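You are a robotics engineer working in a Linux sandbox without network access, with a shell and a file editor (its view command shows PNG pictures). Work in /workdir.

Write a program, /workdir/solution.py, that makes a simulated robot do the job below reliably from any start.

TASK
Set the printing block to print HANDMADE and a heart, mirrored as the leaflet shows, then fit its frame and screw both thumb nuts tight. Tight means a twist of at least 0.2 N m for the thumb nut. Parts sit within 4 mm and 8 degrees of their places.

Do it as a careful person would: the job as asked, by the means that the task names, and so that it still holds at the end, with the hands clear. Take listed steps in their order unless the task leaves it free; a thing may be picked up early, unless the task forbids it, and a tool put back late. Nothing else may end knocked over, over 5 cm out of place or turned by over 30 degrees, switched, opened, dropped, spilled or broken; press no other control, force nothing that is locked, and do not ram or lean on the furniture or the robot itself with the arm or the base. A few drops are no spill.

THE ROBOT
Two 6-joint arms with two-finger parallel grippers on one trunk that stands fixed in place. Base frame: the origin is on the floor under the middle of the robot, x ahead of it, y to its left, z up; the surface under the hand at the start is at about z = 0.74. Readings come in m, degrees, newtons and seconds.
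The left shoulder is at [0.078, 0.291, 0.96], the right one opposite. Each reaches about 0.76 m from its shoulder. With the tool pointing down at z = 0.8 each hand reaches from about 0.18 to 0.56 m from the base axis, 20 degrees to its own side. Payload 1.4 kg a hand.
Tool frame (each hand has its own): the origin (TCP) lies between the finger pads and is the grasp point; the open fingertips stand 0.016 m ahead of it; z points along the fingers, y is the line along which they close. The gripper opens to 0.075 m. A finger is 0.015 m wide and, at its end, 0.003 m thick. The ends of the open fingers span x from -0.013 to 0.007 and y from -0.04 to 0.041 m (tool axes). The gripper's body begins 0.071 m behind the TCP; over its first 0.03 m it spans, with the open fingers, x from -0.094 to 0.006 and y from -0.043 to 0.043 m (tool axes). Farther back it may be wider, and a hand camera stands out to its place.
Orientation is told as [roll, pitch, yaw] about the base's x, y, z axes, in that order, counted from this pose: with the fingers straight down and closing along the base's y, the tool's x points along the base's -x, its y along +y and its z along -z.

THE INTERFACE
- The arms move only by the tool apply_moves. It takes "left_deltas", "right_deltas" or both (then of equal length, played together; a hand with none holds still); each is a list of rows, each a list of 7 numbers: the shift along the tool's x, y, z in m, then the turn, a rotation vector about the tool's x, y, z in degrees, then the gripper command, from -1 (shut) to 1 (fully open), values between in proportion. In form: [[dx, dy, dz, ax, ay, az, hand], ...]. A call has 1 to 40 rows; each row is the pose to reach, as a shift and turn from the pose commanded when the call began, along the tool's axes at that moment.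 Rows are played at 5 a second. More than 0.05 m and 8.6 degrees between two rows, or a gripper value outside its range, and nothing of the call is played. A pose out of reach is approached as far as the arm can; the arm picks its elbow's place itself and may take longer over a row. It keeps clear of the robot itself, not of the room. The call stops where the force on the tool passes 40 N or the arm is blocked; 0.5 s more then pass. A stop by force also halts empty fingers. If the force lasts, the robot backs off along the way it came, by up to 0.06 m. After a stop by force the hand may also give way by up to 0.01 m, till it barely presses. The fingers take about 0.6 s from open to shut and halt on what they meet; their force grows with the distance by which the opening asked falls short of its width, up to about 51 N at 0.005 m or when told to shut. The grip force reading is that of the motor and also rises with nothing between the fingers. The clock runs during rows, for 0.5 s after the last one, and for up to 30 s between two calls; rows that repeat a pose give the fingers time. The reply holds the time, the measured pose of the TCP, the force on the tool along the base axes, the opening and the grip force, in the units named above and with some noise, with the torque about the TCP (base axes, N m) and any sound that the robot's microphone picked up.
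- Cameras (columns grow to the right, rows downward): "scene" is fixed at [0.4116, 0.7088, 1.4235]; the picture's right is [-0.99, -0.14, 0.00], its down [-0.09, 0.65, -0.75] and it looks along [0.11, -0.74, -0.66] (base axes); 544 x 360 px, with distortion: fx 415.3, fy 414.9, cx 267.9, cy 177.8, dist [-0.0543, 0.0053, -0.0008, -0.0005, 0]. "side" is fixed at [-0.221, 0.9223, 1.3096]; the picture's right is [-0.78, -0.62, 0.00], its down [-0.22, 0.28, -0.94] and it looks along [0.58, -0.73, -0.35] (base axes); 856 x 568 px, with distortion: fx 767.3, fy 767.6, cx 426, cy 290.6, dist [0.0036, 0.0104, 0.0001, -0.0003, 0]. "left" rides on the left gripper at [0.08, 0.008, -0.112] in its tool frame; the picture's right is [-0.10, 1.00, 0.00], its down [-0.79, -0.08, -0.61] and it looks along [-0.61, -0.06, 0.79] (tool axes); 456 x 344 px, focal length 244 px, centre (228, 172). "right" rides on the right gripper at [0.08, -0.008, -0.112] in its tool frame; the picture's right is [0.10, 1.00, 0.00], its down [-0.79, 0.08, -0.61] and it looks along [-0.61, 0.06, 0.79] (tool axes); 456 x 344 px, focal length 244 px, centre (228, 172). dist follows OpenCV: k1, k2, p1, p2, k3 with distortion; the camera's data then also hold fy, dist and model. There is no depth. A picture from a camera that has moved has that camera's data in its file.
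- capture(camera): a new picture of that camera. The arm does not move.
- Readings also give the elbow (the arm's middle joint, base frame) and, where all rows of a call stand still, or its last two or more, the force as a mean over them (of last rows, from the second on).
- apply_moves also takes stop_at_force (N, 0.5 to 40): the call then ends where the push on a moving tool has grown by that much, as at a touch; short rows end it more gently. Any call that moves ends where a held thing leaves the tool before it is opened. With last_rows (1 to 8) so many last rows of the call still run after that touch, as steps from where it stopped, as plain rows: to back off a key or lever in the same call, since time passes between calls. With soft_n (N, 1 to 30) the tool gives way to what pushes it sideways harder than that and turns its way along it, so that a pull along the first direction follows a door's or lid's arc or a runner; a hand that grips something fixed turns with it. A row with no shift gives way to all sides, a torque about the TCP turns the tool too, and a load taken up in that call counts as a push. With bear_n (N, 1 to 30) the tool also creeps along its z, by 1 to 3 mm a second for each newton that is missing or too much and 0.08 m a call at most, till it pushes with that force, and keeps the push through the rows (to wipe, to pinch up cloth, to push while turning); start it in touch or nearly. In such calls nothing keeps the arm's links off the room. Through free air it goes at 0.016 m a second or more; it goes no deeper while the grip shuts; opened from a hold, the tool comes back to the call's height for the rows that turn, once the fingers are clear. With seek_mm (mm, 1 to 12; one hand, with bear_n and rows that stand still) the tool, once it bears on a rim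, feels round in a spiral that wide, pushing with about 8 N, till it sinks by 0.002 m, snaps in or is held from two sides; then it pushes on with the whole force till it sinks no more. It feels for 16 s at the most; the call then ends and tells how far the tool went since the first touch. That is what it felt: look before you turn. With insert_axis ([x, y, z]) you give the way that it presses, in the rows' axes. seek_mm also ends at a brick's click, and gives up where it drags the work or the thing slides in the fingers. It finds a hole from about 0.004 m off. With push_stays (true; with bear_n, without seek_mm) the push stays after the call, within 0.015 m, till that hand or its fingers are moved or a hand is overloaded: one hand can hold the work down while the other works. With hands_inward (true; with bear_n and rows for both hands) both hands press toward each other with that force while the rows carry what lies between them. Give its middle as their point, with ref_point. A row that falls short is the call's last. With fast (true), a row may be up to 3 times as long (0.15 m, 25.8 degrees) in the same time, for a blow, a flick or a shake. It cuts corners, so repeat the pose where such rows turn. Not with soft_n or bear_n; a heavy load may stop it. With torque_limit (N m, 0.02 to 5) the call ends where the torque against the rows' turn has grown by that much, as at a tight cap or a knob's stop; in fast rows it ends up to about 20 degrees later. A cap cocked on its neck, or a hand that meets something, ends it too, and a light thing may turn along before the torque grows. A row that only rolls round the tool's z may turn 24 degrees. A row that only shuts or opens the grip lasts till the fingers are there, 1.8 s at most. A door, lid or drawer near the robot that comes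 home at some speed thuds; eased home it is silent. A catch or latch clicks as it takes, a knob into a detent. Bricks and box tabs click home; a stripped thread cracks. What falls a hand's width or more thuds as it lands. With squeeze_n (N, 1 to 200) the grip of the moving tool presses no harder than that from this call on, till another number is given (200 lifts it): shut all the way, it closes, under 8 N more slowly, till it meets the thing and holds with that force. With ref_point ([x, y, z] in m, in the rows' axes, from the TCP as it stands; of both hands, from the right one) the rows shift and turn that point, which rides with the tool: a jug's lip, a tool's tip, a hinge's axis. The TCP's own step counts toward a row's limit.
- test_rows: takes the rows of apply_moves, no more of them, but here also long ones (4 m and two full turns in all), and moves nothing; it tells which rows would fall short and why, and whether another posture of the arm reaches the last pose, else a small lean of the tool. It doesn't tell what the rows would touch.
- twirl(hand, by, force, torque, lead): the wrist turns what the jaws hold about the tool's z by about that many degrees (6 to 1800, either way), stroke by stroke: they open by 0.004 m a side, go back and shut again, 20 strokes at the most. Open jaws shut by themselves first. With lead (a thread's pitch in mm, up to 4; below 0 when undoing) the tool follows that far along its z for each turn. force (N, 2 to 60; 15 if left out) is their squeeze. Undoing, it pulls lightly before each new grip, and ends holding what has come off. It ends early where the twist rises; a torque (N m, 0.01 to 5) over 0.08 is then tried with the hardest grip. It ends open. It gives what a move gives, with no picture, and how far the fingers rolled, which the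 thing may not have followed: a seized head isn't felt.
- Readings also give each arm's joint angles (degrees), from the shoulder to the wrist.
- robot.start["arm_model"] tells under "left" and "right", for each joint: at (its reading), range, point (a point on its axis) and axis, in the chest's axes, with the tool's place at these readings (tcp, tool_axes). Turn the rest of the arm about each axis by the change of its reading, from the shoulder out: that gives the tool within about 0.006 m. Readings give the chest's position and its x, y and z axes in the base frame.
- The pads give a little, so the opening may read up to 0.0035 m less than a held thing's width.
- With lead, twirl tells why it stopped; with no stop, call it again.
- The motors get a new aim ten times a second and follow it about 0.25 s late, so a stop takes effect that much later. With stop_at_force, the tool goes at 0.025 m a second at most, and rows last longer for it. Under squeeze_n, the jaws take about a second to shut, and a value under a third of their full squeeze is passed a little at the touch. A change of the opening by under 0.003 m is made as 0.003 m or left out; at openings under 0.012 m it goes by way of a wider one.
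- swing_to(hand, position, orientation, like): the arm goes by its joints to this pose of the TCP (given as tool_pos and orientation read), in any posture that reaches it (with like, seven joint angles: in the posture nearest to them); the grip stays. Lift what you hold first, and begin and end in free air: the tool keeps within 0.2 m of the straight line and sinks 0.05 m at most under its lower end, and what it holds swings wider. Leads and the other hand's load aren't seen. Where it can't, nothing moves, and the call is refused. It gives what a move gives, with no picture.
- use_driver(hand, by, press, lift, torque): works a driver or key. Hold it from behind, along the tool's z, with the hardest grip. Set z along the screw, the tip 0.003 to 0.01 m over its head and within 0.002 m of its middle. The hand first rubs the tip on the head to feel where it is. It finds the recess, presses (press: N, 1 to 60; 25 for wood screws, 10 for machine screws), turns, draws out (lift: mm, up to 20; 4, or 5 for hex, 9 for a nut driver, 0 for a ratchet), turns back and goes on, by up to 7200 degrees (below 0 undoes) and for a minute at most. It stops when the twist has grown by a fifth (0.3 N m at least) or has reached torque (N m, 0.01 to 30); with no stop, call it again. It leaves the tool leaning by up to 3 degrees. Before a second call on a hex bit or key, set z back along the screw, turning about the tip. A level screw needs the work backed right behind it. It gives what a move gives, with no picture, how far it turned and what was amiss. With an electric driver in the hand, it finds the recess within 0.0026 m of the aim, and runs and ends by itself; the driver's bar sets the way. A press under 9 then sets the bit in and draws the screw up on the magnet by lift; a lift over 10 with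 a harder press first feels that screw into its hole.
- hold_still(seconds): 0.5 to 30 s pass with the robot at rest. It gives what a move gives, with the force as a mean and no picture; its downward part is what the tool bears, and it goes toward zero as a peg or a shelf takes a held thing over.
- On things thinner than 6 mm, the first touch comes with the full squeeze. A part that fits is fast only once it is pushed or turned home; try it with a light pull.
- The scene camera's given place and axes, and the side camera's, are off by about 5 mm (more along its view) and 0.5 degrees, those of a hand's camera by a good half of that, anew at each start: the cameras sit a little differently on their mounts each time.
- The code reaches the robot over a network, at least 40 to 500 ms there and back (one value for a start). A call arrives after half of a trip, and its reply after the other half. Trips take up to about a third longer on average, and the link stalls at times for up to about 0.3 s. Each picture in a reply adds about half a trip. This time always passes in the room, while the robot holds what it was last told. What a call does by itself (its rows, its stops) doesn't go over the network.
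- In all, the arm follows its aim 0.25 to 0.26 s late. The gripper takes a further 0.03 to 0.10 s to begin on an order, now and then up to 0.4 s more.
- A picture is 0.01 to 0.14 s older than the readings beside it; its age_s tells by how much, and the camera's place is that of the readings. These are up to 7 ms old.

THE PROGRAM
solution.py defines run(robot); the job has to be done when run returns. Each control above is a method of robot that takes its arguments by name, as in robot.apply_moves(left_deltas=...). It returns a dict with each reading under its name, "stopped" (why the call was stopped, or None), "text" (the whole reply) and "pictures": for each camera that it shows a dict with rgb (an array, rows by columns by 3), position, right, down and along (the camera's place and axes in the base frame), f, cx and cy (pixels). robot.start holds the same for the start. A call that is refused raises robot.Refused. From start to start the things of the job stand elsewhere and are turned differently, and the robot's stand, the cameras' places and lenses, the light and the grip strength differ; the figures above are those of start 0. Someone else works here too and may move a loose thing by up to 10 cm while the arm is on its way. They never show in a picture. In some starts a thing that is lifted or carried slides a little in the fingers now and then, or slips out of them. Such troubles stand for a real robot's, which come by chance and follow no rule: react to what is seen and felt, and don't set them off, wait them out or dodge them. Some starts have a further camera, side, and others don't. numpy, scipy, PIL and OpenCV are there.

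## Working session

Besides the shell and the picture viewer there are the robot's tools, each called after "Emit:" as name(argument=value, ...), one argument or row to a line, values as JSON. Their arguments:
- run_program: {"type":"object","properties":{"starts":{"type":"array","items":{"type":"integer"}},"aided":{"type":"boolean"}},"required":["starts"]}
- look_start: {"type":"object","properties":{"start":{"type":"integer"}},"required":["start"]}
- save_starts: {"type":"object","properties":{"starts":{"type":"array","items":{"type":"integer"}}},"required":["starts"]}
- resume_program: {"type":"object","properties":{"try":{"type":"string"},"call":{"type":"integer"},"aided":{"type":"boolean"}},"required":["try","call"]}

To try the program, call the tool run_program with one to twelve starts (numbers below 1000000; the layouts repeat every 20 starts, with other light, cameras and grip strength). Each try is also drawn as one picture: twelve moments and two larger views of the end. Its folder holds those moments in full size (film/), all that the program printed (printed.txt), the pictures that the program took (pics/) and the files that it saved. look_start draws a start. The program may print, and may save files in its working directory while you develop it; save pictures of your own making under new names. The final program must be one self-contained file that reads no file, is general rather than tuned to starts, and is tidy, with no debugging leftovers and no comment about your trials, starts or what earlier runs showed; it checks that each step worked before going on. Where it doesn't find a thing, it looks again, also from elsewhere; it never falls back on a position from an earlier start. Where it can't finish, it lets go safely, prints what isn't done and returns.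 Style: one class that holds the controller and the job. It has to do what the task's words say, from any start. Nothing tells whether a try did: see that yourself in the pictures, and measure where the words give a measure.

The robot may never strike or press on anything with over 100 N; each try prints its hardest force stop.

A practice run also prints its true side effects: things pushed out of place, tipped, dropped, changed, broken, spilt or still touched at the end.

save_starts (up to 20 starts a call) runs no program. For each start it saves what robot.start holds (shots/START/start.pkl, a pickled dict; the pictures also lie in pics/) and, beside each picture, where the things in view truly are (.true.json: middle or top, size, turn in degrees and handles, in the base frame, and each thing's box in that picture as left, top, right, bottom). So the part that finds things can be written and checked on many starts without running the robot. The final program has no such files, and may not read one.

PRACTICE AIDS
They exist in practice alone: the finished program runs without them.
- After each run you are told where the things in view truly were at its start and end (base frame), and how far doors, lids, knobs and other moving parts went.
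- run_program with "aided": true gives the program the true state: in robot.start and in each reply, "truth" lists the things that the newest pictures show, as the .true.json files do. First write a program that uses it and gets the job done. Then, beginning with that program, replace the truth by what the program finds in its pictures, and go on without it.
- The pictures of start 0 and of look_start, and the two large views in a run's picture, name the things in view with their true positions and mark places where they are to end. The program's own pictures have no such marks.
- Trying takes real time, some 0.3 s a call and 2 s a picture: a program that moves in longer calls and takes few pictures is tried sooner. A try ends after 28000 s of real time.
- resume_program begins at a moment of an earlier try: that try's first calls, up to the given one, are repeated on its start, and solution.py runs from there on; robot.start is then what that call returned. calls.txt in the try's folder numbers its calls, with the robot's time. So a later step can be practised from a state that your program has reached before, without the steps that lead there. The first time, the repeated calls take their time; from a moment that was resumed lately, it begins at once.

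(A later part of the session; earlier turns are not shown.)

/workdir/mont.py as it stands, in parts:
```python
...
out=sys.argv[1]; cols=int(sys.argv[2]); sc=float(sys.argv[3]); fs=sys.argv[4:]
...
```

Emit:
run_program(
  starts=[312,313,314,315,316,317,318,319,320,321,322,323],
)

```text
start 312: the program ran to its end; ended at 1192 s after 531 calls; force stops 0; side effects: none; picture: runs/048_start312/film.png
truly, at the start (base frame, m): type holder middle [0.471, 0.06, 0.768], turned -91.0 degrees; letter h block middle [0.549, -0.126, 0.766], turned -85.0 degrees; letter a block middle [0.485, 0.305, 0.766], turned -89.0 degrees; letter n block middle [0.554, 0.244, 0.766], turned -94.0 degrees; letter d block middle [0.414, 0.246, 0.766], turned -87.0 degrees; letter m block middle [0.479, -0.125, 0.766], turned -95.0 degrees; letter a block middle [0.478, -0.185, 0.766], turned -88.0 degrees; letter d block middle [0.548, -0.186, 0.766], turned 86.0 degrees; letter e block middle [0.409, -0.124, 0.766], turned 92.0 degrees; heart block middle [0.484, 0.245, 0.766], turned 89.0 degrees; locking frame middle [0.606, 0.058, 0.763], turned -91.0 degrees; thumb nut middle [0.399, 0.105, 0.754], turned -91.0 degrees; thumb nut middle [0.398, 0.017, 0.754], turned -91.0 degrees; letter t block middle [0.415, 0.306, 0.766], turned -97.0 degrees; letter l block middle [0.555, 0.304, 0.766], turned -86.0 degrees; printing project board middle [0.516, 0.059, 0.751], turned -91.0 degrees
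truly, at the end (base frame, m): type holder middle [0.473, 0.058, 0.768], turned -92.0 degrees; letter h block middle [0.471, -0.007, 0.778], turned -92.0 degrees; letter a block middle [0.472, 0.009, 0.778], turned -92.0 degrees; letter n block middle [0.472, 0.025, 0.778], turned -92.0 degrees; letter d block middle [0.473, 0.041, 0.778], turned -92.0 degrees; letter m block middle [0.473, 0.057, 0.778], turned -92.0 degrees; letter a block middle [0.474, 0.072, 0.778], turned -92.0 degrees; letter d block middle [0.474, 0.088, 0.778], turned -92.0 degrees; letter e block middle [0.475, 0.104, 0.778], turned -92.0 degrees; heart block middle [0.475, 0.12, 0.778], turned -91.0 degrees; locking frame middle [0.474, 0.058, 0.775], turned -92.0 degrees; thumb nut middle [0.476, 0.168, 0.784], turned -95.0 degrees; thumb nut middle [0.47, -0.052, 0.784], turned -130.0 degrees; letter t block middle [0.415, 0.305, 0.766], turned -97.0 degrees; letter k block middle [0.408, -0.184, 0.766], turned -91.0 degrees; letter l block middle [0.555, 0.303, 0.766], turned -86.0 degrees
The printing block is set. Twist on the nuts: 0.40 and 0.37 N m.

start 313: the program ran to its end; ended at 1121 s after 489 calls; force stops 0; side effects: none; picture: runs/048_start313/film.png
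truly, at the start (base frame, m): type holder middle [0.467, 0.038, 0.768], turned -92.0 degrees; letter h block middle [0.542, -0.15, 0.766], turned -86.0 degrees; letter a block middle [0.484, 0.282, 0.766], turned -90.0 degrees; letter n block middle [0.552, 0.22, 0.766], turned -95.0 degrees; letter d block middle [0.413, 0.224, 0.766], turned -88.0 degrees; letter m block middle [0.472, -0.148, 0.766], turned -96.0 degrees; letter a block middle [0.47, -0.208, 0.766], turned -89.0 degrees; letter d block middle [0.54, -0.21, 0.766], turned 85.0 degrees; letter e block middle [0.402, -0.146, 0.766], turned 91.0 degrees; heart block middle [0.483, 0.222, 0.766], turned 88.0 degrees; locking frame middle [0.602, 0.034, 0.763], turned -92.0 degrees; thumb nut middle [0.395, 0.084, 0.754], turned -92.0 degrees; thumb nut middle [0.393, -0.004, 0.754], turned -92.0 degrees; letter t block middle [0.414, 0.284, 0.766], turned -98.0 degrees; letter k block middle [0.4, -0.206, 0.766], turned -92.0 degrees; printing project board middle [0.512, 0.036, 0.751], turned -92.0 degrees
truly, at the end (base frame, m): type holder middle [0.47, 0.034, 0.768], turned -93.0 degrees; letter h block middle [0.466, -0.029, 0.778], turned -94.0 degrees; letter a block middle [0.467, -0.012, 0.778], turned -94.0 degrees; letter n block middle [0.468, 0.004, 0.778], turned -94.0 degrees; letter d block middle [0.469, 0.02, 0.778], turned -94.0 degrees; letter m block middle [0.47, 0.036, 0.778], turned -93.0 degrees; letter a block middle [0.47, 0.051, 0.778], turned -94.0 degrees; letter d block middle [0.471, 0.067, 0.778], turned -94.0 degrees; letter e block middle [0.473, 0.083, 0.778], turned -93.0 degrees; heart block middle [0.473, 0.099, 0.778], turned -94.0 degrees; locking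 frame middle [0.469, 0.035, 0.775], turned -93.0 degrees; thumb nut middle [0.476, 0.144, 0.784], turned -87.0 degrees; thumb nut middle [0.463, -0.075, 0.784], turned -136.0 degrees; letter t block middle [0.414, 0.284, 0.766], turned -98.0 degrees; letter k block middle [0.4, -0.206, 0.766], turned -92.0 degrees; letter l block middle [0.554, 0.28, 0.766], turned -87.0 degrees
An attempt to set the right nut on its stud failed: the nut lies otherwise than planned.
The printing block is set. Twist on the nuts: 0.45 and 0.39 N m.

start 314: the program ran to its end; ended at 1174 s after 529 calls; force stops 0; side effects: none; picture: runs/048_start314/film.png
truly, at the start (base frame, m): type holder middle [0.471, 0.066, 0.768], turned -91.0 degrees; letter h block middle [0.546, -0.12, 0.766], turned -85.0 degrees; letter a block middle [0.487, 0.311, 0.766], turned -89.0 degrees; letter n block middle [0.555, 0.249, 0.766], turned -94.0 degrees; letter d block middle [0.415, 0.253, 0.766], turned -87.0 degrees; letter m block middle [0.476, -0.119, 0.766], turned -95.0 degrees; letter a block middle [0.475, -0.179, 0.766], turned -88.0 degrees; letter d block middle [0.545, -0.18, 0.766], turned 86.0 degrees; letter e block middle [0.406, -0.117, 0.766], turned 92.0 degrees; heart block middle [0.485, 0.251, 0.766], turned 89.0 degrees; locking frame middle [0.606, 0.063, 0.763], turned -91.0 degrees; thumb nut middle [0.399, 0.112, 0.754], turned -91.0 degrees; thumb nut middle [0.397, 0.024, 0.754], turned -91.0 degrees; letter t block middle [0.417, 0.313, 0.766], turned -97.0 degrees; letter k block middle [0.405, -0.177, 0.766], turned -91.0 degrees; letter l block middle [0.557, 0.309, 0.766], turned -86.0 degrees
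truly, at the end (base frame, m): type holder middle [0.473, 0.067, 0.768], turned -94.0 degrees; letter h block middle [0.469, 0.004, 0.778], turned -93.0 degrees; letter a block middle [0.47, 0.02, 0.778], turned -94.0 degrees; letter n block middle [0.471, 0.036, 0.778], turned -94.0 degrees; letter d block middle [0.472, 0.052, 0.778], turned -94.0 degrees; letter m block middle [0.473, 0.068, 0.778], turned -93.0 degrees; letter a block middle [0.474, 0.083, 0.778], turned -93.0 degrees; letter d block middle [0.475, 0.1, 0.778], turned -94.0 degrees; letter e block middle [0.476, 0.116, 0.778], turned -94.0 degrees; heart block middle [0.477, 0.131, 0.778], turned -94.0 degrees; locking frame middle [0.473, 0.068, 0.775], turned -93.0 degrees; thumb nut middle [0.48, 0.177, 0.784], turned -143.0 degrees; thumb nut middle [0.466, -0.043, 0.784], turned -100.0 degrees; letter t block middle [0.417, 0.313, 0.766], turned -97.0 degrees; letter k block middle [0.405, -0.177, 0.766], turned -91.0 degrees; letter l block middle [0.557, 0.309, 0.766], turned -86.0 degrees
The printing block is set. Twist on the nuts: 0.38 and 0.36 N m.

start 315: the program ran to its end; ended at 1281 s after 532 calls; force stops 0; side effects: none; picture: runs/048_start315/film.png
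truly, at the start (base frame, m): type holder middle [0.47, 0.083, 0.768], turned -87.0 degrees; letter h block middle [0.56, -0.097, 0.766], turned -81.0 degrees; letter a block middle [0.465, 0.328, 0.766], turned -85.0 degrees; letter n block middle [0.538, 0.272, 0.766], turned -90.0 degrees; letter d block middle [0.399, 0.264, 0.766], turned -83.0 degrees; letter m block middle [0.491, -0.101, 0.766], turned -91.0 degrees; letter a block middle [0.494, -0.161, 0.766], turned -84.0 degrees; letter d block middle [0.564, -0.157, 0.766], turned 90.0 degrees; letter e block middle [0.421, -0.105, 0.766], turned 96.0 degrees; heart block middle [0.468, 0.268, 0.766], turned 93.0 degrees; locking frame middle [0.604, 0.091, 0.763], turned -87.0 degrees; thumb nut middle [0.394, 0.123, 0.754], turned -87.0 degrees; thumb nut middle [0.399, 0.035, 0.754], turned -87.0 degrees; letter t block middle [0.395, 0.324, 0.766], turned -93.0 degrees; letter l block middle [0.535, 0.332, 0.766], turned -82.0 degrees; printing project board middle [0.514, 0.086, 0.751], turned -87.0 degrees
truly, at the end (base frame, m): type holder middle [0.471, 0.077, 0.768], turned -89.0 degrees; letter h block middle [0.472, 0.013, 0.778], turned -89.0 degrees; letter a block middle [0.472, 0.029, 0.778], turned -89.0 degrees; letter n block middle [0.472, 0.044, 0.778], turned -89.0 degrees; letter d block middle [0.471, 0.06, 0.778], turned -89.0 degrees; letter m block middle [0.471, 0.076, 0.778], turned -89.0 degrees; letter a block middle [0.471, 0.092, 0.778], turned -89.0 degrees; letter d block middle [0.47, 0.108, 0.778], turned -89.0 degrees; letter e block middle [0.47, 0.124, 0.778], turned -89.0 degrees; heart block middle [0.47, 0.139, 0.778], turned -89.0 degrees; locking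 frame middle [0.471, 0.077, 0.775], turned -89.0 degrees; thumb nut middle [0.469, 0.187, 0.784], turned -105.0 degrees; thumb nut middle [0.473, -0.033, 0.784], turned -113.0 degrees; letter t block middle [0.395, 0.323, 0.766], turned -93.0 degrees; letter l block middle [0.535, 0.332, 0.766], turned -82.0 degrees; letter k block middle [0.425, -0.166, 0.766], turned -87.0 degrees
The printing block is set. Twist on the nuts: 0.47 and 0.36 N m.

start 316: the program ran to its end; ended at 1376 s after 624 calls; force stops 0; side effects: none; picture: runs/048_start316/film.png
truly, at the start (base frame, m): type holder middle [0.491, 0.058, 0.768], turned -88.0 degrees; letter h block middle [0.577, -0.124, 0.766], turned -82.0 degrees; letter a block middle [0.493, 0.304, 0.766], turned -86.0 degrees; letter n block middle [0.565, 0.246, 0.766], turned -91.0 degrees; letter d block middle [0.425, 0.241, 0.766], turned -84.0 degrees; letter m block middle [0.507, -0.126, 0.766], turned -92.0 degrees; letter a block middle [0.509, -0.186, 0.766], turned -85.0 degrees; letter d block middle [0.579, -0.184, 0.766], turned 89.0 degrees; letter e block middle [0.437, -0.128, 0.766], turned 95.0 degrees; heart block middle [0.495, 0.244, 0.766], turned 92.0 degrees; locking frame middle [0.626, 0.063, 0.763], turned -88.0 degrees; thumb nut middle [0.417, 0.1, 0.754], turned -88.0 degrees; thumb nut middle [0.419, 0.012, 0.754], turned -88.0 degrees; letter t block middle [0.423, 0.301, 0.766], turned -94.0 degrees; letter k block middle [0.439, -0.188, 0.766], turned -88.0 degrees
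truly, at the end (base frame, m): type holder middle [0.495, 0.057, 0.768], turned -89.0 degrees; letter h block middle [0.496, -0.007, 0.778], turned -89.0 degrees; letter a block middle [0.496, 0.009, 0.778], turned -89.0 degrees; letter n block middle [0.495, 0.024, 0.778], turned -89.0 degrees; letter d block middle [0.495, 0.04, 0.778], turned -89.0 degrees; letter m block middle [0.495, 0.056, 0.778], turned -89.0 degrees; letter a block middle [0.494, 0.072, 0.778], turned -89.0 degrees; letter d block middle [0.494, 0.088, 0.778], turned -89.0 degrees; letter e block middle [0.494, 0.103, 0.778], turned -89.0 degrees; heart block middle [0.494, 0.119, 0.778], turned -89.0 degrees; locking frame middle [0.495, 0.057, 0.775], turned -89.0 degrees; thumb nut middle [0.497, -0.053, 0.784], turned -109.0 degrees; thumb nut middle [0.493, 0.167, 0.784], turned -165.0 degrees; letter t block middle [0.423, 0.301, 0.766], turned -94.0 degrees; letter k block middle [0.439, -0.188, 0.766], turned -88.0 degrees; letter l block middle [0.563, 0.306, 0.766], turned -83.0 degrees
An attempt to set the left nut on its stud failed: the left hand lost its part.
An attempt to set the left nut on its stud failed: the nut has tilted in the fingers.
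An attempt to screw the right nut tight failed: a pose is out of reach.
The printing block is set. Twist on the nuts: 0.46 and 0.45 N m.

start 317: the program ran to its end; ended at 1450 s after 616 calls; force stops 0; side effects: none; picture: runs/048_start317/film.png
truly, at the start (base frame, m): type holder middle [0.469, 0.061, 0.768], turned -87.0 degrees; letter h block middle [0.558, -0.119, 0.766], turned -81.0 degrees; letter a block middle [0.467, 0.307, 0.766], turned -85.0 degrees; letter n block middle [0.54, 0.25, 0.766], turned -90.0 degrees; letter d block middle [0.4, 0.243, 0.766], turned -83.0 degrees; letter m block middle [0.489, -0.123, 0.766], turned -91.0 degrees; letter a block middle [0.492, -0.183, 0.766], turned -84.0 degrees; letter d block middle [0.561, -0.179, 0.766], turned 90.0 degrees; letter e block middle [0.419, -0.126, 0.766], turned 96.0 degrees; heart block middle [0.47, 0.247, 0.766], turned 93.0 degrees; locking frame middle [0.604, 0.068, 0.763], turned -87.0 degrees; thumb nut middle [0.394, 0.102, 0.754], turned -87.0 degrees; thumb nut middle [0.399, 0.014, 0.754], turned -87.0 degrees; letter t block middle [0.397, 0.303, 0.766], turned -93.0 degrees; letter l block middle [0.537, 0.31, 0.766], turned -82.0 degrees; printing project board middle [0.514, 0.064, 0.751], turned -87.0 degrees
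truly, at the end (base frame, m): type holder middle [0.475, 0.059, 0.768], turned -89.0 degrees; letter h block middle [0.476, -0.006, 0.778], turned -89.0 degrees; letter a block middle [0.476, 0.01, 0.778], turned -89.0 degrees; letter n block middle [0.475, 0.026, 0.778], turned -89.0 degrees; letter d block middle [0.475, 0.042, 0.778], turned -89.0 degrees; letter m block middle [0.475, 0.058, 0.778], turned -89.0 degrees; letter a block middle [0.474, 0.074, 0.778], turned -89.0 degrees; letter d block middle [0.474, 0.089, 0.778], turned -89.0 degrees; letter e block middle [0.474, 0.105, 0.778], turned -89.0 degrees; heart block middle [0.473, 0.121, 0.778], turned -89.0 degrees; locking frame middle [0.474, 0.059, 0.775], turned -89.0 degrees; thumb nut middle [0.473, 0.169, 0.784], turned -89.0 degrees; thumb nut middle [0.477, -0.051, 0.784], turned -124.0 degrees; letter t block middle [0.398, 0.304, 0.766], turned -93.0 degrees; letter k block middle [0.422, -0.186, 0.766], turned -87.0 degrees; letter l block middle [0.538, 0.311, 0.766], turned -82.0 degrees
An attempt to press the frame down failed: the frame does not lie flat on the holder.
An attempt to fit the frame failed: the left hand lost its part.
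An attempt to press the frame down failed: the frame does not lie flat on the holder.
The printing block is set. Twist on the nuts: 0.42 and 0.42 N m.

start 318: the program ran to its end; ended at 1262 s after 519 calls; force stops 0; side effects: none; picture: runs/048_start318/film.png
truly, at the start (base frame, m): type holder middle [0.486, 0.044, 0.768], turned -90.0 degrees; letter h block middle [0.565, -0.141, 0.766], turned -84.0 degrees; letter a block middle [0.497, 0.289, 0.766], turned -88.0 degrees; letter n block middle [0.566, 0.229, 0.766], turned -93.0 degrees; letter d block middle [0.426, 0.229, 0.766], turned -86.0 degrees; letter m block middle [0.495, -0.141, 0.766], turned -94.0 degrees; letter a block middle [0.495, -0.201, 0.766], turned -87.0 degrees; letter d block middle [0.565, -0.201, 0.766], turned 87.0 degrees; letter e block middle [0.425, -0.141, 0.766], turned 93.0 degrees; heart block middle [0.496, 0.229, 0.766], turned 90.0 degrees; locking frame middle [0.621, 0.044, 0.763], turned -90.0 degrees; thumb nut middle [0.413, 0.089, 0.754], turned -90.0 degrees; thumb nut middle [0.412, 0.001, 0.754], turned -90.0 degrees; letter t block middle [0.427, 0.289, 0.766], turned -96.0 degrees; letter k block middle [0.425, -0.201, 0.766], turned -90.0 degrees; letter l block middle [0.567, 0.289, 0.766], turned -85.0 degrees
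truly, at the end (base frame, m): type holder middle [0.486, 0.04, 0.768], turned -91.0 degrees; letter h block middle [0.484, -0.025, 0.778], turned -91.0 degrees; letter a block middle [0.485, -0.009, 0.778], turned -91.0 degrees; letter n block middle [0.485, 0.007, 0.778], turned -91.0 degrees; letter d block middle [0.485, 0.023, 0.778], turned -92.0 degrees; letter m block middle [0.486, 0.039, 0.778], turned -92.0 degrees; letter a block middle [0.486, 0.055, 0.778], turned -92.0 degrees; letter d block middle [0.487, 0.07, 0.778], turned -92.0 degrees; letter e block middle [0.487, 0.086, 0.778], turned -92.0 degrees; heart block middle [0.488, 0.102, 0.778], turned -92.0 degrees; locking frame middle [0.486, 0.039, 0.775], turned -92.0 degrees; thumb nut middle [0.489, 0.15, 0.784], turned -118.0 degrees; thumb nut middle [0.483, -0.07, 0.784], turned -147.0 degrees; letter t block middle [0.427, 0.289, 0.766], turned -96.0 degrees; letter k block middle [0.425, -0.201, 0.766], turned -90.0 degrees; letter l block middle [0.567, 0.289, 0.766], turned -85.0 degrees
The printing block is set. Twist on the nuts: 0.40 and 0.40 N m.

start 319: the program ran to its end; ended at 1246 s after 543 calls; force stops 0; side effects: none; picture: runs/048_start319/film.png
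truly, at the start (base frame, m): type holder middle [0.485, 0.025, 0.768], turned -87.0 degrees; letter h block middle [0.574, -0.156, 0.766], turned -81.0 degrees; letter a block middle [0.484, 0.27, 0.766], turned -85.0 degrees; letter n block middle [0.557, 0.214, 0.766], turned -90.0 degrees; letter d block middle [0.417, 0.207, 0.766], turned -83.0 degrees; letter m block middle [0.504, -0.159, 0.766], turned -91.0 degrees; letter a block middle [0.507, -0.219, 0.766], turned -84.0 degrees; letter d block middle [0.577, -0.216, 0.766], turned 90.0 degrees; letter e block middle [0.434, -0.162, 0.766], turned 96.0 degrees; heart block middle [0.487, 0.211, 0.766], turned 93.0 degrees; locking frame middle [0.62, 0.031, 0.763], turned -87.0 degrees; thumb nut middle [0.411, 0.066, 0.754], turned -87.0 degrees; thumb nut middle [0.415, -0.022, 0.754], turned -87.0 degrees; letter t block middle [0.414, 0.267, 0.766], turned -93.0 degrees; letter l block middle [0.554, 0.274, 0.766], turned -82.0 degrees; printing project board middle [0.53, 0.027, 0.751], turned -87.0 degrees
truly, at the end (base frame, m): type holder middle [0.488, 0.022, 0.768], turned -90.0 degrees; letter h block middle [0.489, -0.042, 0.778], turned -90.0 degrees; letter a block middle [0.489, -0.027, 0.778], turned -90.0 degrees; letter n block middle [0.489, -0.011, 0.778], turned -90.0 degrees; letter d block middle [0.488, 0.005, 0.778], turned -90.0 degrees; letter m block middle [0.488, 0.021, 0.778], turned -90.0 degrees; letter a block middle [0.488, 0.037, 0.778], turned -90.0 degrees; letter d block middle [0.488, 0.052, 0.778], turned -90.0 degrees; letter e block middle [0.488, 0.068, 0.778], turned -90.0 degrees; heart block middle [0.488, 0.084, 0.778], turned -90.0 degrees;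 locking frame middle [0.488, 0.021, 0.775], turned -89.0 degrees; thumb nut middle [0.488, 0.132, 0.784], turned -125.0 degrees; thumb nut middle [0.489, -0.088, 0.784], turned -122.0 degrees; letter t block middle [0.414, 0.267, 0.766], turned -93.0 degrees; letter k block middle [0.437, -0.222, 0.766], turned -87.0 degrees; letter l block middle [0.554, 0.274, 0.766], turned -82.0 degrees
An attempt to set the right nut on its stud failed: the nut is not seen where it should be.
The printing block is set. Twist on the nuts: 0.46 and 0.39 N m.

start 320: the program ran to its end; ended at 1388 s after 558 calls; force stops 0; side effects: none; picture: runs/048_start320/film.png
truly, at the start (base frame, m): type holder middle [0.478, 0.076, 0.768], turned -89.0 degrees; letter h block middle [0.561, -0.107, 0.766], turned -83.0 degrees; letter a block middle [0.484, 0.322, 0.766], turned -87.0 degrees; letter n block middle [0.555, 0.263, 0.766], turned -92.0 degrees; letter d block middle [0.415, 0.26, 0.766], turned -85.0 degrees; letter m block middle [0.491, -0.108, 0.766], turned -93.0 degrees; letter a block middle [0.492, -0.168, 0.766], turned -86.0 degrees; letter d block middle [0.562, -0.167, 0.766], turned 88.0 degrees; letter e block middle [0.421, -0.11, 0.766], turned 94.0 degrees; heart block middle [0.485, 0.262, 0.766], turned 91.0 degrees; locking frame middle [0.613, 0.079, 0.763], turned -89.0 degrees; thumb nut middle [0.404, 0.119, 0.754], turned -89.0 degrees; thumb nut middle [0.406, 0.031, 0.754], turned -89.0 degrees; letter t block middle [0.414, 0.32, 0.766], turned -95.0 degrees; letter l block middle [0.554, 0.323, 0.766], turned -84.0 degrees; printing project board middle [0.523, 0.077, 0.751], turned -89.0 degrees
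truly, at the end (base frame, m): type holder middle [0.481, 0.077, 0.768], turned -90.0 degrees; letter h block middle [0.481, 0.014, 0.778], turned -90.0 degrees; letter a block middle [0.481, 0.03, 0.778], turned -90.0 degrees; letter n block middle [0.481, 0.046, 0.778], turned -90.0 degrees; letter d block middle [0.481, 0.062, 0.778], turned -90.0 degrees; letter m block middle [0.481, 0.078, 0.778], turned -90.0 degrees; letter a block middle [0.481, 0.094, 0.778], turned -90.0 degrees; letter d block middle [0.481, 0.109, 0.778], turned -90.0 degrees; letter e block middle [0.481, 0.125, 0.778], turned -90.0 degrees; heart block middle [0.481, 0.141, 0.778], turned -90.0 degrees; locking frame middle [0.481, 0.078, 0.775], turned -90.0 degrees; thumb nut middle [0.481, 0.187, 0.784], turned -79.0 degrees; thumb nut middle [0.481, -0.033, 0.784], turned 91.0 degrees; letter t block middle [0.414, 0.32, 0.766], turned -95.0 degrees; letter k block middle [0.422, -0.169, 0.766], turned -89.0 degrees; letter l block middle [0.554, 0.323, 0.766], turned -84.0 degrees
The printing block is set. Twist on the nuts: 0.37 and 0.43 N m.

start 321: the program ran to its end; ended at 1676 s after 657 calls; force stops 0; side effects: none; picture: runs/048_start321/film.png
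truly, at the start (base frame, m): type holder middle [0.492, 0.023, 0.768], turned -90.0 degrees; letter h block middle [0.572, -0.161, 0.766], turned -84.0 degrees; letter a block middle [0.501, 0.268, 0.766], turned -88.0 degrees; letter n block middle [0.571, 0.209, 0.766], turned -93.0 degrees; letter d block middle [0.431, 0.208, 0.766], turned -86.0 degrees; letter m block middle [0.502, -0.162, 0.766], turned -94.0 degrees; letter a block middle [0.502, -0.222, 0.766], turned -87.0 degrees; letter d block middle [0.572, -0.221, 0.766], turned 87.0 degrees; letter e block middle [0.432, -0.162, 0.766], turned 93.0 degrees; heart block middle [0.501, 0.208, 0.766], turned 90.0 degrees; locking frame middle [0.627, 0.024, 0.763], turned -90.0 degrees; thumb nut middle [0.418, 0.067, 0.754], turned -90.0 degrees; thumb nut middle [0.419, -0.021, 0.754], turned -90.0 degrees; letter t block middle [0.431, 0.268, 0.766], turned -96.0 degrees; letter k block middle [0.432, -0.222, 0.766], turned -90.0 degrees; printing project board middle [0.537, 0.023, 0.751], turned -90.0 degrees
truly, at the end (base frame, m): type holder middle [0.494, 0.02, 0.768], turned -92.0 degrees; letter h block middle [0.492, -0.044, 0.778], turned -92.0 degrees; letter a block middle [0.493, -0.028, 0.778], turned -92.0 degrees; letter n block middle [0.493, -0.012, 0.778], turned -92.0 degrees; letter d block middle [0.494, 0.003, 0.778], turned -92.0 degrees; letter m block middle [0.494, 0.019, 0.778], turned -92.0 degrees; letter a block middle [0.495, 0.035, 0.778], turned -92.0 degrees; letter d block middle [0.495, 0.051, 0.778], turned -92.0 degrees; letter e block middle [0.496, 0.067, 0.778], turned -92.0 degrees; heart block middle [0.496, 0.083, 0.778], turned -92.0 degrees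; locking frame middle [0.494, 0.02, 0.775], turned -92.0 degrees; thumb nut middle [0.497, 0.13, 0.784], turned -49.0 degrees; thumb nut middle [0.491, -0.09, 0.784], turned -122.0 degrees; letter t block middle [0.431, 0.268, 0.766], turned -96.0 degrees; letter k block middle [0.433, -0.222, 0.766], turned -90.0 degrees; letter l block middle [0.571, 0.269, 0.766], turned -85.0 degrees
An attempt to fit the frame failed: the left hand lost its part.
An attempt to fit the frame failed: the frame is not found.
An attempt to fit the frame failed: the frame can't be gripped where it seems to lie.
An attempt to fit the frame failed: the frame is not seen where it should be.
An attempt to fit the frame failed: the frame is not seen where it should be.
An attempt to fit the frame failed: the frame can't be gripped where it seems to lie.
An attempt to press the frame down failed: the frame does not lie flat on the holder.
An attempt to fit the frame failed: the frame can't be gripped where it seems to lie.
An attempt to fit the frame failed: the frame is not seen where it should be.
The printing block is set. Twist on the nuts: 0.45 and 0.36 N m.

start 322: the program ran to its end; ended at 1119 s after 513 calls; force stops 0; side effects: none; picture: runs/048_start322/film.png
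truly, at the start (base frame, m): type holder middle [0.479, 0.082, 0.768], turned -91.0 degrees; letter h block middle [0.556, -0.105, 0.766], turned -85.0 degrees; letter a block middle [0.493, 0.326, 0.766], turned -89.0 degrees; letter n block middle [0.562, 0.265, 0.766], turned -94.0 degrees; letter d block middle [0.422, 0.268, 0.766], turned -87.0 degrees; letter m block middle [0.486, -0.104, 0.766], turned -95.0 degrees; letter a block middle [0.485, -0.164, 0.766], turned -88.0 degrees; letter d block middle [0.555, -0.165, 0.766], turned 86.0 degrees; letter e block middle [0.416, -0.102, 0.766], turned 92.0 degrees; heart block middle [0.492, 0.266, 0.766], turned 89.0 degrees; locking frame middle [0.614, 0.079, 0.763], turned -91.0 degrees; thumb nut middle [0.407, 0.127, 0.754], turned -91.0 degrees; thumb nut middle [0.406, 0.039, 0.754], turned -91.0 degrees; letter t block middle [0.423, 0.328, 0.766], turned -97.0 degrees; printing project board middle [0.524, 0.081, 0.751], turned -91.0 degrees; letter k block middle [0.415, -0.162, 0.766], turned -91.0 degrees
truly, at the end (base frame, m): type holder middle [0.48, 0.079, 0.768], turned -93.0 degrees; letter h block middle [0.477, 0.017, 0.778], turned -93.0 degrees; letter a block middle [0.478, 0.032, 0.778], turned -93.0 degrees; letter n block middle [0.478, 0.048, 0.778], turned -93.0 degrees; letter d block middle [0.479, 0.064, 0.778], turned -93.0 degrees; letter m block middle [0.48, 0.08, 0.778], turned -93.0 degrees; letter a block middle [0.481, 0.096, 0.778], turned -93.0 degrees; letter d block middle [0.482, 0.111, 0.778], turned -93.0 degrees; letter e block middle [0.483, 0.127, 0.778], turned -93.0 degrees; heart block middle [0.484, 0.143, 0.778], turned -93.0 degrees; locking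 frame middle [0.48, 0.079, 0.775], turned -93.0 degrees; thumb nut middle [0.486, 0.189, 0.784], turned -59.0 degrees; thumb nut middle [0.475, -0.031, 0.784], turned -125.0 degrees; letter t block middle [0.423, 0.327, 0.766], turned -97.0 degrees; letter k block middle [0.415, -0.162, 0.766], turned -91.0 degrees; letter l block middle [0.563, 0.325, 0.766], turned -86.0 degrees
An attempt to set the A in place 6 failed: the fingers would catch the next block.
The printing block is set. Twist on the nuts: 0.43 and 0.39 N m.

start 323: the program ran to its end; ended at 1177 s after 516 calls; force stops 0; side effects: none; picture: runs/048_start323/film.png
truly, at the start (base frame, m): type holder middle [0.474, 0.006, 0.768], turned -88.0 degrees; letter h block middle [0.559, -0.176, 0.766], turned -82.0 degrees; letter a block middle [0.476, 0.252, 0.766], turned -86.0 degrees; letter n block middle [0.548, 0.194, 0.766], turned -91.0 degrees; letter d block middle [0.408, 0.19, 0.766], turned -84.0 degrees; letter m block middle [0.489, -0.178, 0.766], turned -92.0 degrees; letter a block middle [0.491, -0.238, 0.766], turned -85.0 degrees; letter d block middle [0.561, -0.236, 0.766], turned 89.0 degrees; letter e block middle [0.419, -0.18, 0.766], turned 95.0 degrees; heart block middle [0.478, 0.192, 0.766], turned 92.0 degrees; locking frame middle [0.608, 0.01, 0.763], turned -88.0 degrees; thumb nut middle [0.399, 0.048, 0.754], turned -88.0 degrees; thumb nut middle [0.402, -0.04, 0.754], turned -88.0 degrees; letter t block middle [0.407, 0.25, 0.766], turned -94.0 degrees; letter k block middle [0.421, -0.24, 0.766], turned -88.0 degrees; letter l block middle [0.546, 0.254, 0.766], turned -83.0 degrees
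truly, at the end (base frame, m): type holder middle [0.475, 0.005, 0.768], turned -91.0 degrees; letter h block middle [0.474, -0.058, 0.778], turned -91.0 degrees; letter a block middle [0.474, -0.042, 0.778], turned -91.0 degrees; letter n block middle [0.474, -0.026, 0.778], turned -91.0 degrees; letter d block middle [0.474, -0.01, 0.778], turned -91.0 degrees; letter m block middle [0.474, 0.006, 0.778], turned -91.0 degrees; letter a block middle [0.474, 0.022, 0.778], turned -91.0 degrees; letter d block middle [0.474, 0.037, 0.778], turned -91.0 degrees; letter e block middle [0.475, 0.053, 0.778], turned -91.0 degrees; heart block middle [0.475, 0.069, 0.778], turned -91.0 degrees; locking frame middle [0.474, 0.005, 0.775], turned -91.0 degrees; thumb nut middle [0.476, 0.115, 0.784], turned -79.0 degrees; thumb nut middle [0.473, -0.105, 0.784], turned -49.0 degrees; letter t block middle [0.407, 0.25, 0.766], turned -94.0 degrees; letter k block middle [0.421, -0.24, 0.766], turned -88.0 degrees; letter l block middle [0.547, 0.253, 0.766], turned -83.0 degrees
The printing block is set. Twist on the nuts: 0.40 and 0.39 N m.
```

View /workdir/runs/048_start321/film.png

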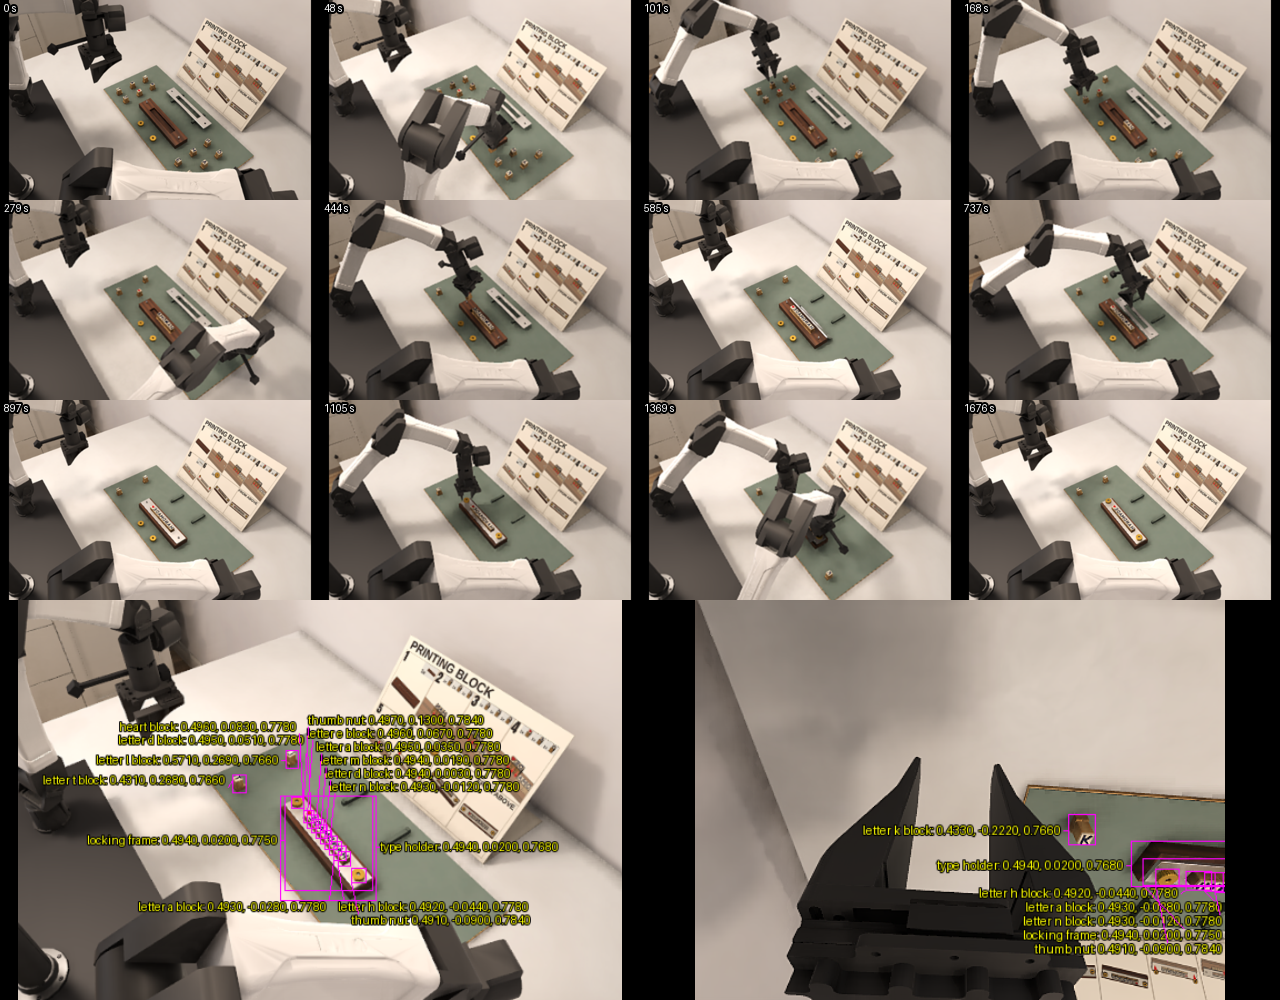

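```bash
cd /workdir; ls runs/048_start321; ls runs/048_start321/pics | wc -l; head -5 runs/048_start321/calls.txt | cut -c1-250; for s in 316 317 321; do echo == $s; grep -n -i -E "thud|left the|slip|sound|heard|stopped" runs/048_start$s/calls.txt | cut -c1-220 | head -20; done
```

```text
calls.txt
film
film.png
pics
printed.txt
solution.py
346
1 3.0 s apply_moves
2 6.3 s apply_moves
3 6.5 s capture
4 11.3 s apply_moves
5 11.5 s capture
== 316
== 317
== 321
```

```bash
cd /workdir && cat mont.py; ls runs/048_start321/pics | head; python3 - <<'E'
for s in (317,321):
    L=open(f'runs/048_start{s}/calls.txt').read().split('\n')
    k=0; out=[]
    for l in L:
        if 'capture' in l:
            k+=1; out.append(f"{k}:{l.split()[0]}@{l.split()[1]}")
    print(s,' '.join(out))
E
```

```text
import sys
from PIL import Image, ImageDraw
out=sys.argv[1]; cols=int(sys.argv[2]); sc=float(sys.argv[3]); fs=sys.argv[4:]
ims=[Image.open(f).convert('RGB') for f in fs]
w=int(max(i.width for i in ims)*sc); h=int(max(i.height for i in ims)*sc)
W=Image.new('RGB',(w*cols,h*((len(ims)+cols-1)//cols)))
for k,(i,f) in enumerate(zip(ims,fs)):
    j=i.resize((int(i.width*sc),int(i.height*sc)),Image.LANCZOS); ImageDraw.Draw(j).text((3,3),f.split('/')[-1],fill=(255,255,0))
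    W.paste(j,((k%cols)*w,(k//cols)*h))
W.save(out)
000_left.json
000_left.png
000_right.json
000_right.png
000_scene.json
000_scene.png
000_side.json
000_side.png
004_left.json
004_left.png
317 1:3@5.8 2:5@10.6 3:7@13.2 4:10@24.2 5:12@29.2 6:14@32.0 7:16@39.6 8:21@50.4 9:23@53.0 10:28@65.0 11:31@78.0 12:38@91.9 13:40@94.7 14:45@107.3 15:47@111.9 16:53@123.5 17:55@125.7 18:60@137.8 19:62@142.2 20:67@152.5 21:69@154.7 22:74@166.8 23:77@179.1 24:84@191.8 25:86@194.7 26:91@208.2 27:93@213.5 28:98@224.6 29:100@227.0 30:105@240.2 31:107@245.6 32:113@260.6 33:117@267.5 34:121@282.8 35:126@296.2 36:128@298.7 37:133@311.2 38:136@324.1 39:142@338.4 40:146@344.6 41:150@359.4 42:156@373.9 43:158@376.4 44:163@388.9 45:166@401.1 46:173@421.0 47:175@423.1 48:180@435.2 49:182@441.2 50:184@448.9 51:189@456.5 52:192@467.8 53:193@468.2 54:196@471.6 55:197@472.6 56:199@474.6 57:200@475.0 58:202@477.6 59:203@478.5 60:206@481.9 61:207@482.8 62:209@485.5 63:210@485.9 64:215@500.0 65:220@515.9 66:225@531.9 67:230@548.2 68:233@553.2 69:236@568.0 70:243@586.9 71:246@602.7 72:251@610.1 73:254@617.6 74:255@618.0 75:259@622.8 76:260@623.1 77:262@625.7 78:263@626.1 79:265@629.1 80:266@629.5 81:268@632.1 82:269@632.8 83:274@646.9 84:279@663.2 85:284@679.5 86:289@695.9 87:292@701.1 88:295@715.5 89:300@722.9 90:303@730.4 91:304@730.8 92:308@735.4 93:309@735.8 94:311@738.6 95:312@739.6 96:314@741.9 97:315@742.9 98:317@745.6 99:318@746.6 100:321@750.0 101:322@751.0 102:324@753.7 103:325@754.1 104:330@768.2 105:335@784.2 106:340@800.6 107:345@816.9 108:350@833.5 109:357@846.0 110:360@849.6 111:363@853.5 112:366@865.4 113:371@875.4 114:374@879.6 115:377@883.5 116:380@895.8 117:383@907.2 118:385@914.0 119:389@919.2 120:396@936.2 121:403@953.1 122:410@968.7 123:417@985.3 124:424@1001.8 125:431@1017.1 126:438@1034.6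 127:445@1051.2 128:452@1067.8 129:459@1085.8 130:466@1102.9 131:473@1120.4 132:480@1135.5 133:498@1172.1 134:501@1183.6 135:503@1190.0 136:509@1197.7 137:516@1213.1 138:523@1228.3 139:530@1245.7 140:537@1262.1 141:544@1277.7 142:551@1294.9 143:558@1312.7 144:565@1328.7 145:572@1344.5 146:579@1362.7 147:586@1378.6 148:593@1396.2 149:600@1412.7 150:615@1443.4
321 1:3@6.5 2:5@11.5 3:7@14.3 4:10@25.0 5:12@30.0 6:14@32.8 7:16@35.9 8:22@47.9 9:26@54.8 10:30@69.8 11:36@81.5 12:38@83.6 13:43@95.6 14:45@100.9 15:50@112.1 16:52@114.2 17:57@127.8 18:59@132.4 19:66@145.7 20:70@150.5 21:75@163.3 22:77@168.1 23:82@178.5 24:85@181.9 25:90@195.1 26:93@207.7 27:99@219.6 28:101@222.5 29:106@236.7 30:108@242.1 31:114@254.7 32:116@257.2 33:121@270.8 34:123@276.1 35:128@289.6 36:132@297.3 37:136@312.3 38:141@325.5 39:143@327.6 40:148@340.2 41:151@353.0 42:156@366.2 43:160@372.9 44:164@388.0 45:169@401.1 46:171@403.5 47:176@416.1 48:179@428.2 49:185@447.1 50:187@449.3 51:192@461.9 52:194@468.1 53:196@475.8 54:201@483.3 55:204@494.1 56:206@501.0 57:208@507.7 58:210@511.1 59:212@514.0 60:215@524.8 61:217@528.0 62:219@531.0 63:221@536.2 64:223@538.1 65:226@562.5 66:231@577.8 67:233@584.5 68:235@603.1 69:236@605.9 70:238@612.6 71:240@619.4 72:242@638.4 73:243@639.0 74:245@646.1 75:247@658.2 76:249@661.3 77:251@663.9 78:254@674.4 79:256@677.5 80:258@680.0 81:261@697.4 82:269@722.8 83:272@740.0 84:277@747.5 85:280@757.1 86:281@757.5 87:285@762.3 88:286@762.7 89:288@765.7 90:289@766.1 91:291@769.0 92:292@769.4 93:296@774.2 94:297@775.0 95:299@777.8 96:300@778.2 97:305@792.4 98:310@808.6 99:315@824.8 100:320@841.0 101:323@847.0 102:326@878.0 103:331@897.3 104:333@909.5 105:335@913.1 106:337@916.3 107:340@926.8 108:342@929.9 109:344@933.0 110:347@946.9 111:348@947.9 112:350@953.3 113:352@961.3 114:357@968.7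 115:360@975.8 116:361@976.6 117:365@981.5 118:366@982.2 119:368@985.0 120:369@985.4 121:372@988.9 122:373@989.8 123:375@992.6 124:376@993.0 125:381@1006.8 126:386@1023.0 127:391@1039.9 128:396@1050.0 129:400@1055.1 130:403@1060.0 131:406@1071.7 132:412@1083.3 133:416@1088.6 134:419@1092.6 135:422@1105.1 136:425@1116.6 137:427@1123.2 138:432@1129.6 139:439@1147.9 140:446@1165.5 141:454@1183.5 142:461@1201.0 143:468@1219.3 144:475@1237.1 145:482@1254.8 146:489@1271.8 147:496@1289.7 148:503@1307.2 149:510@1325.1 150:517@1342.7 151:524@1358.9 152:540@1393.5 153:543@1405.0 154:545@1411.5 155:551@1419.6 156:558@1436.0 157:565@1452.2 158:572@1468.9 159:579@1486.6 160:586@1504.0 161:593@1520.5 162:600@1538.2 163:608@1555.8 164:615@1572.8 165:622@1589.1 166:629@1605.7 167:636@1623.1 168:643@1641.4 169:656@1669.0
```

```bash
cd /workdir && P=runs/048_start317/pics; ls $P | grep png | sed -n 53,108p | tr '\n' ' '; python3 mont.py tmp/m317.png 4 0.9 $(ls $P/*.png | sed -n '55,56p;65,76p;85,86p')
```

```text
220_left.png 222_left.png 228_left.png 231_left.png 232_right.png 235_left.png 236_right.png 238_left.png 239_right.png 242_left.png 243_right.png 246_left.png 247_right.png 249_left.png 250_right.png 255_left.png 261_right.png 267_left.png 272_right.png 275_right.png 279_left.png 286_left.png 290_left.png 295_left.png 298_left.png 299_right.png 303_left.png 304_right.png 306_left.png 307_right.png 309_left.png 310_right.png 313_left.png 314_right.png 319_left.png 324_right.png 330_left.png 335_right.png 338_right.png 342_left.png 347_left.png 350_left.png 351_right.png 355_left.png 356_right.png 358_left.png 359_right.png 361_left.png 362_right.png 364_left.png 365_right.png 369_left.png 370_right.png 372_left.png 373_right.png 378_left.png 
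```

View /workdir/tmp/m317.png

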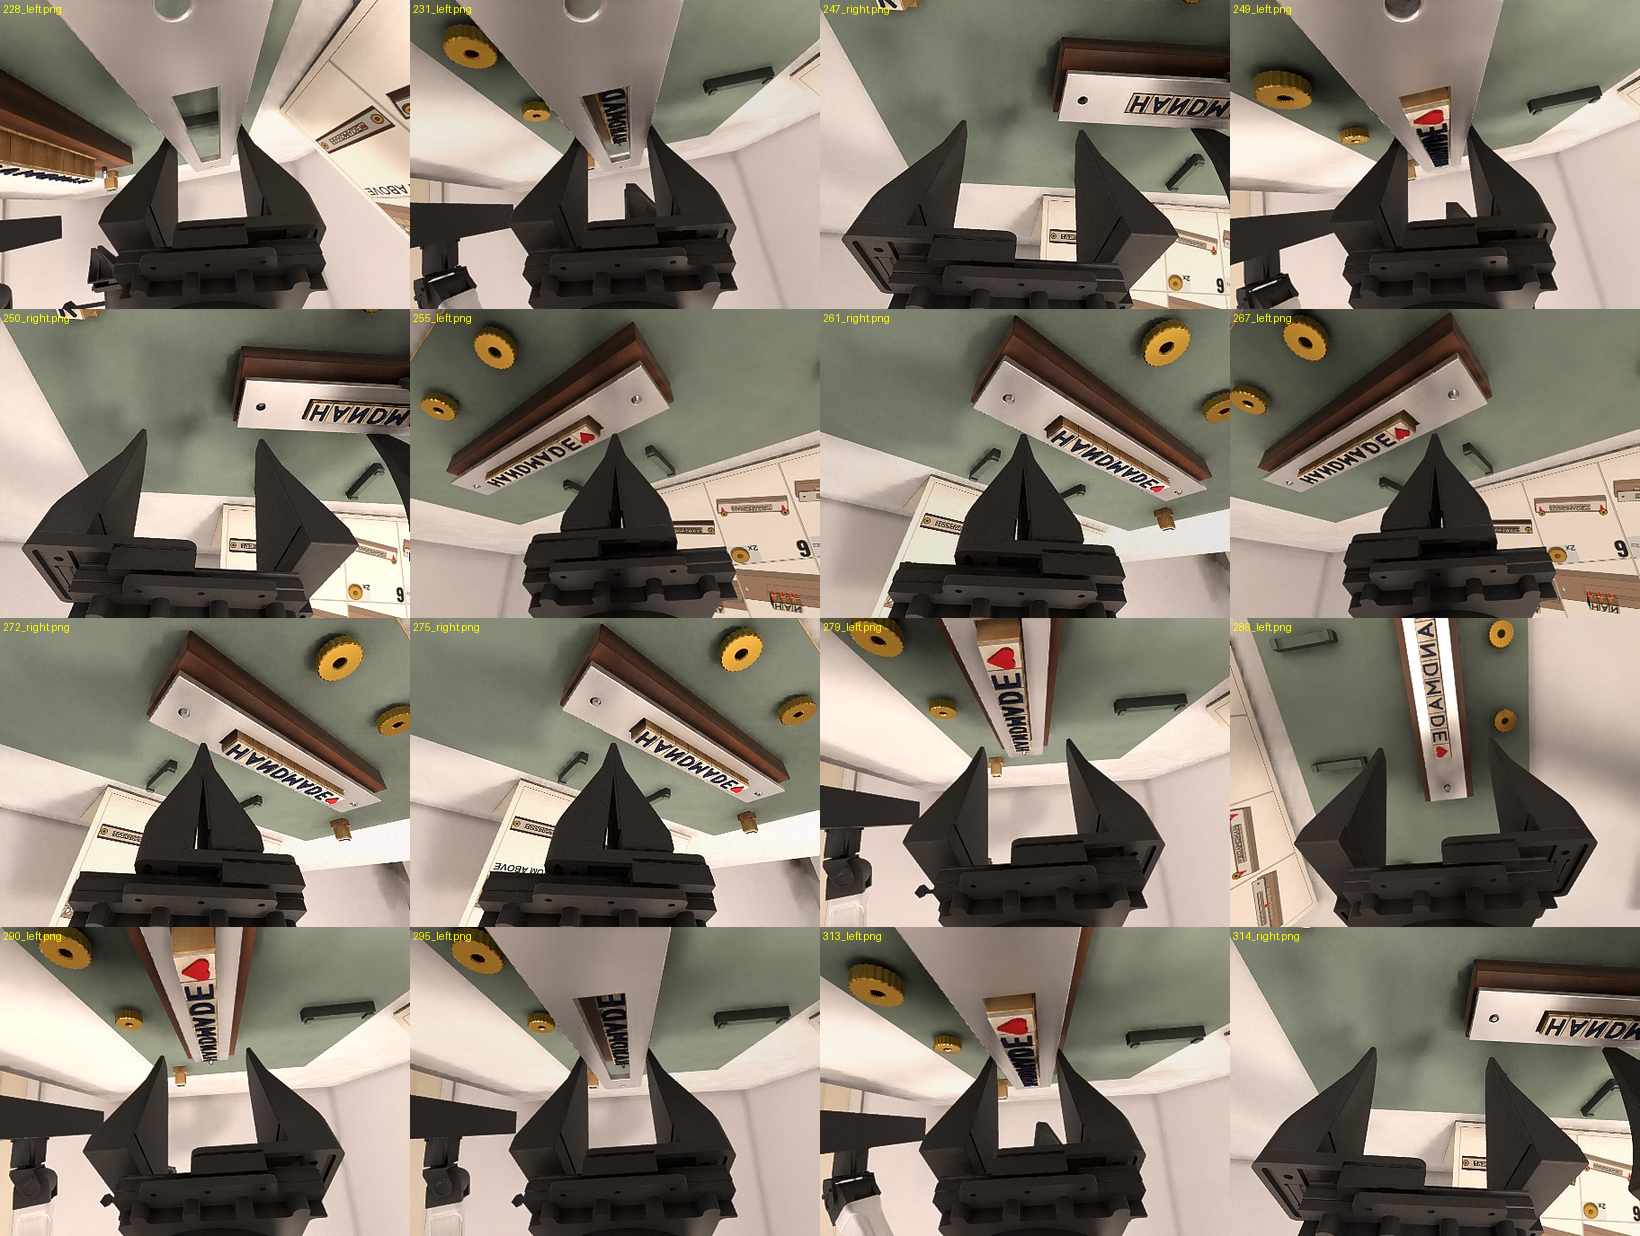

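```bash
cd /workdir && P=runs/048_start321/pics; ls $P | grep png | sed -n 56,120p | tr '\n' ' '; python3 mont.py tmp/m321.png 4 0.9 $(ls $P/*.png | sed -n '56,58p;85,87p;99,108p')
```

```text
235_left.png 237_left.png 242_left.png 246_left.png 248_scene.png 250_left.png 252_left.png 254_left.png 257_right.png 260_right.png 262_right.png 264_right.png 266_right.png 270_left.png 275_left.png 277_scene.png 279_left.png 280_left.png 282_left.png 285_scene.png 287_left.png 288_left.png 290_scene.png 292_left.png 294_left.png 296_left.png 299_right.png 301_right.png 303_right.png 307_left.png 315_left.png 319_left.png 324_left.png 327_left.png 328_right.png 332_left.png 333_right.png 335_left.png 336_right.png 338_left.png 339_right.png 343_left.png 344_right.png 347_left.png 348_right.png 353_left.png 358_right.png 364_left.png 369_right.png 372_right.png 376_left.png 381_scene.png 383_left.png 385_left.png 387_left.png 390_right.png 392_right.png 394_right.png 398_left.png 399_left.png 401_left.png 403_left.png 408_left.png 411_left.png 412_right.png 
```

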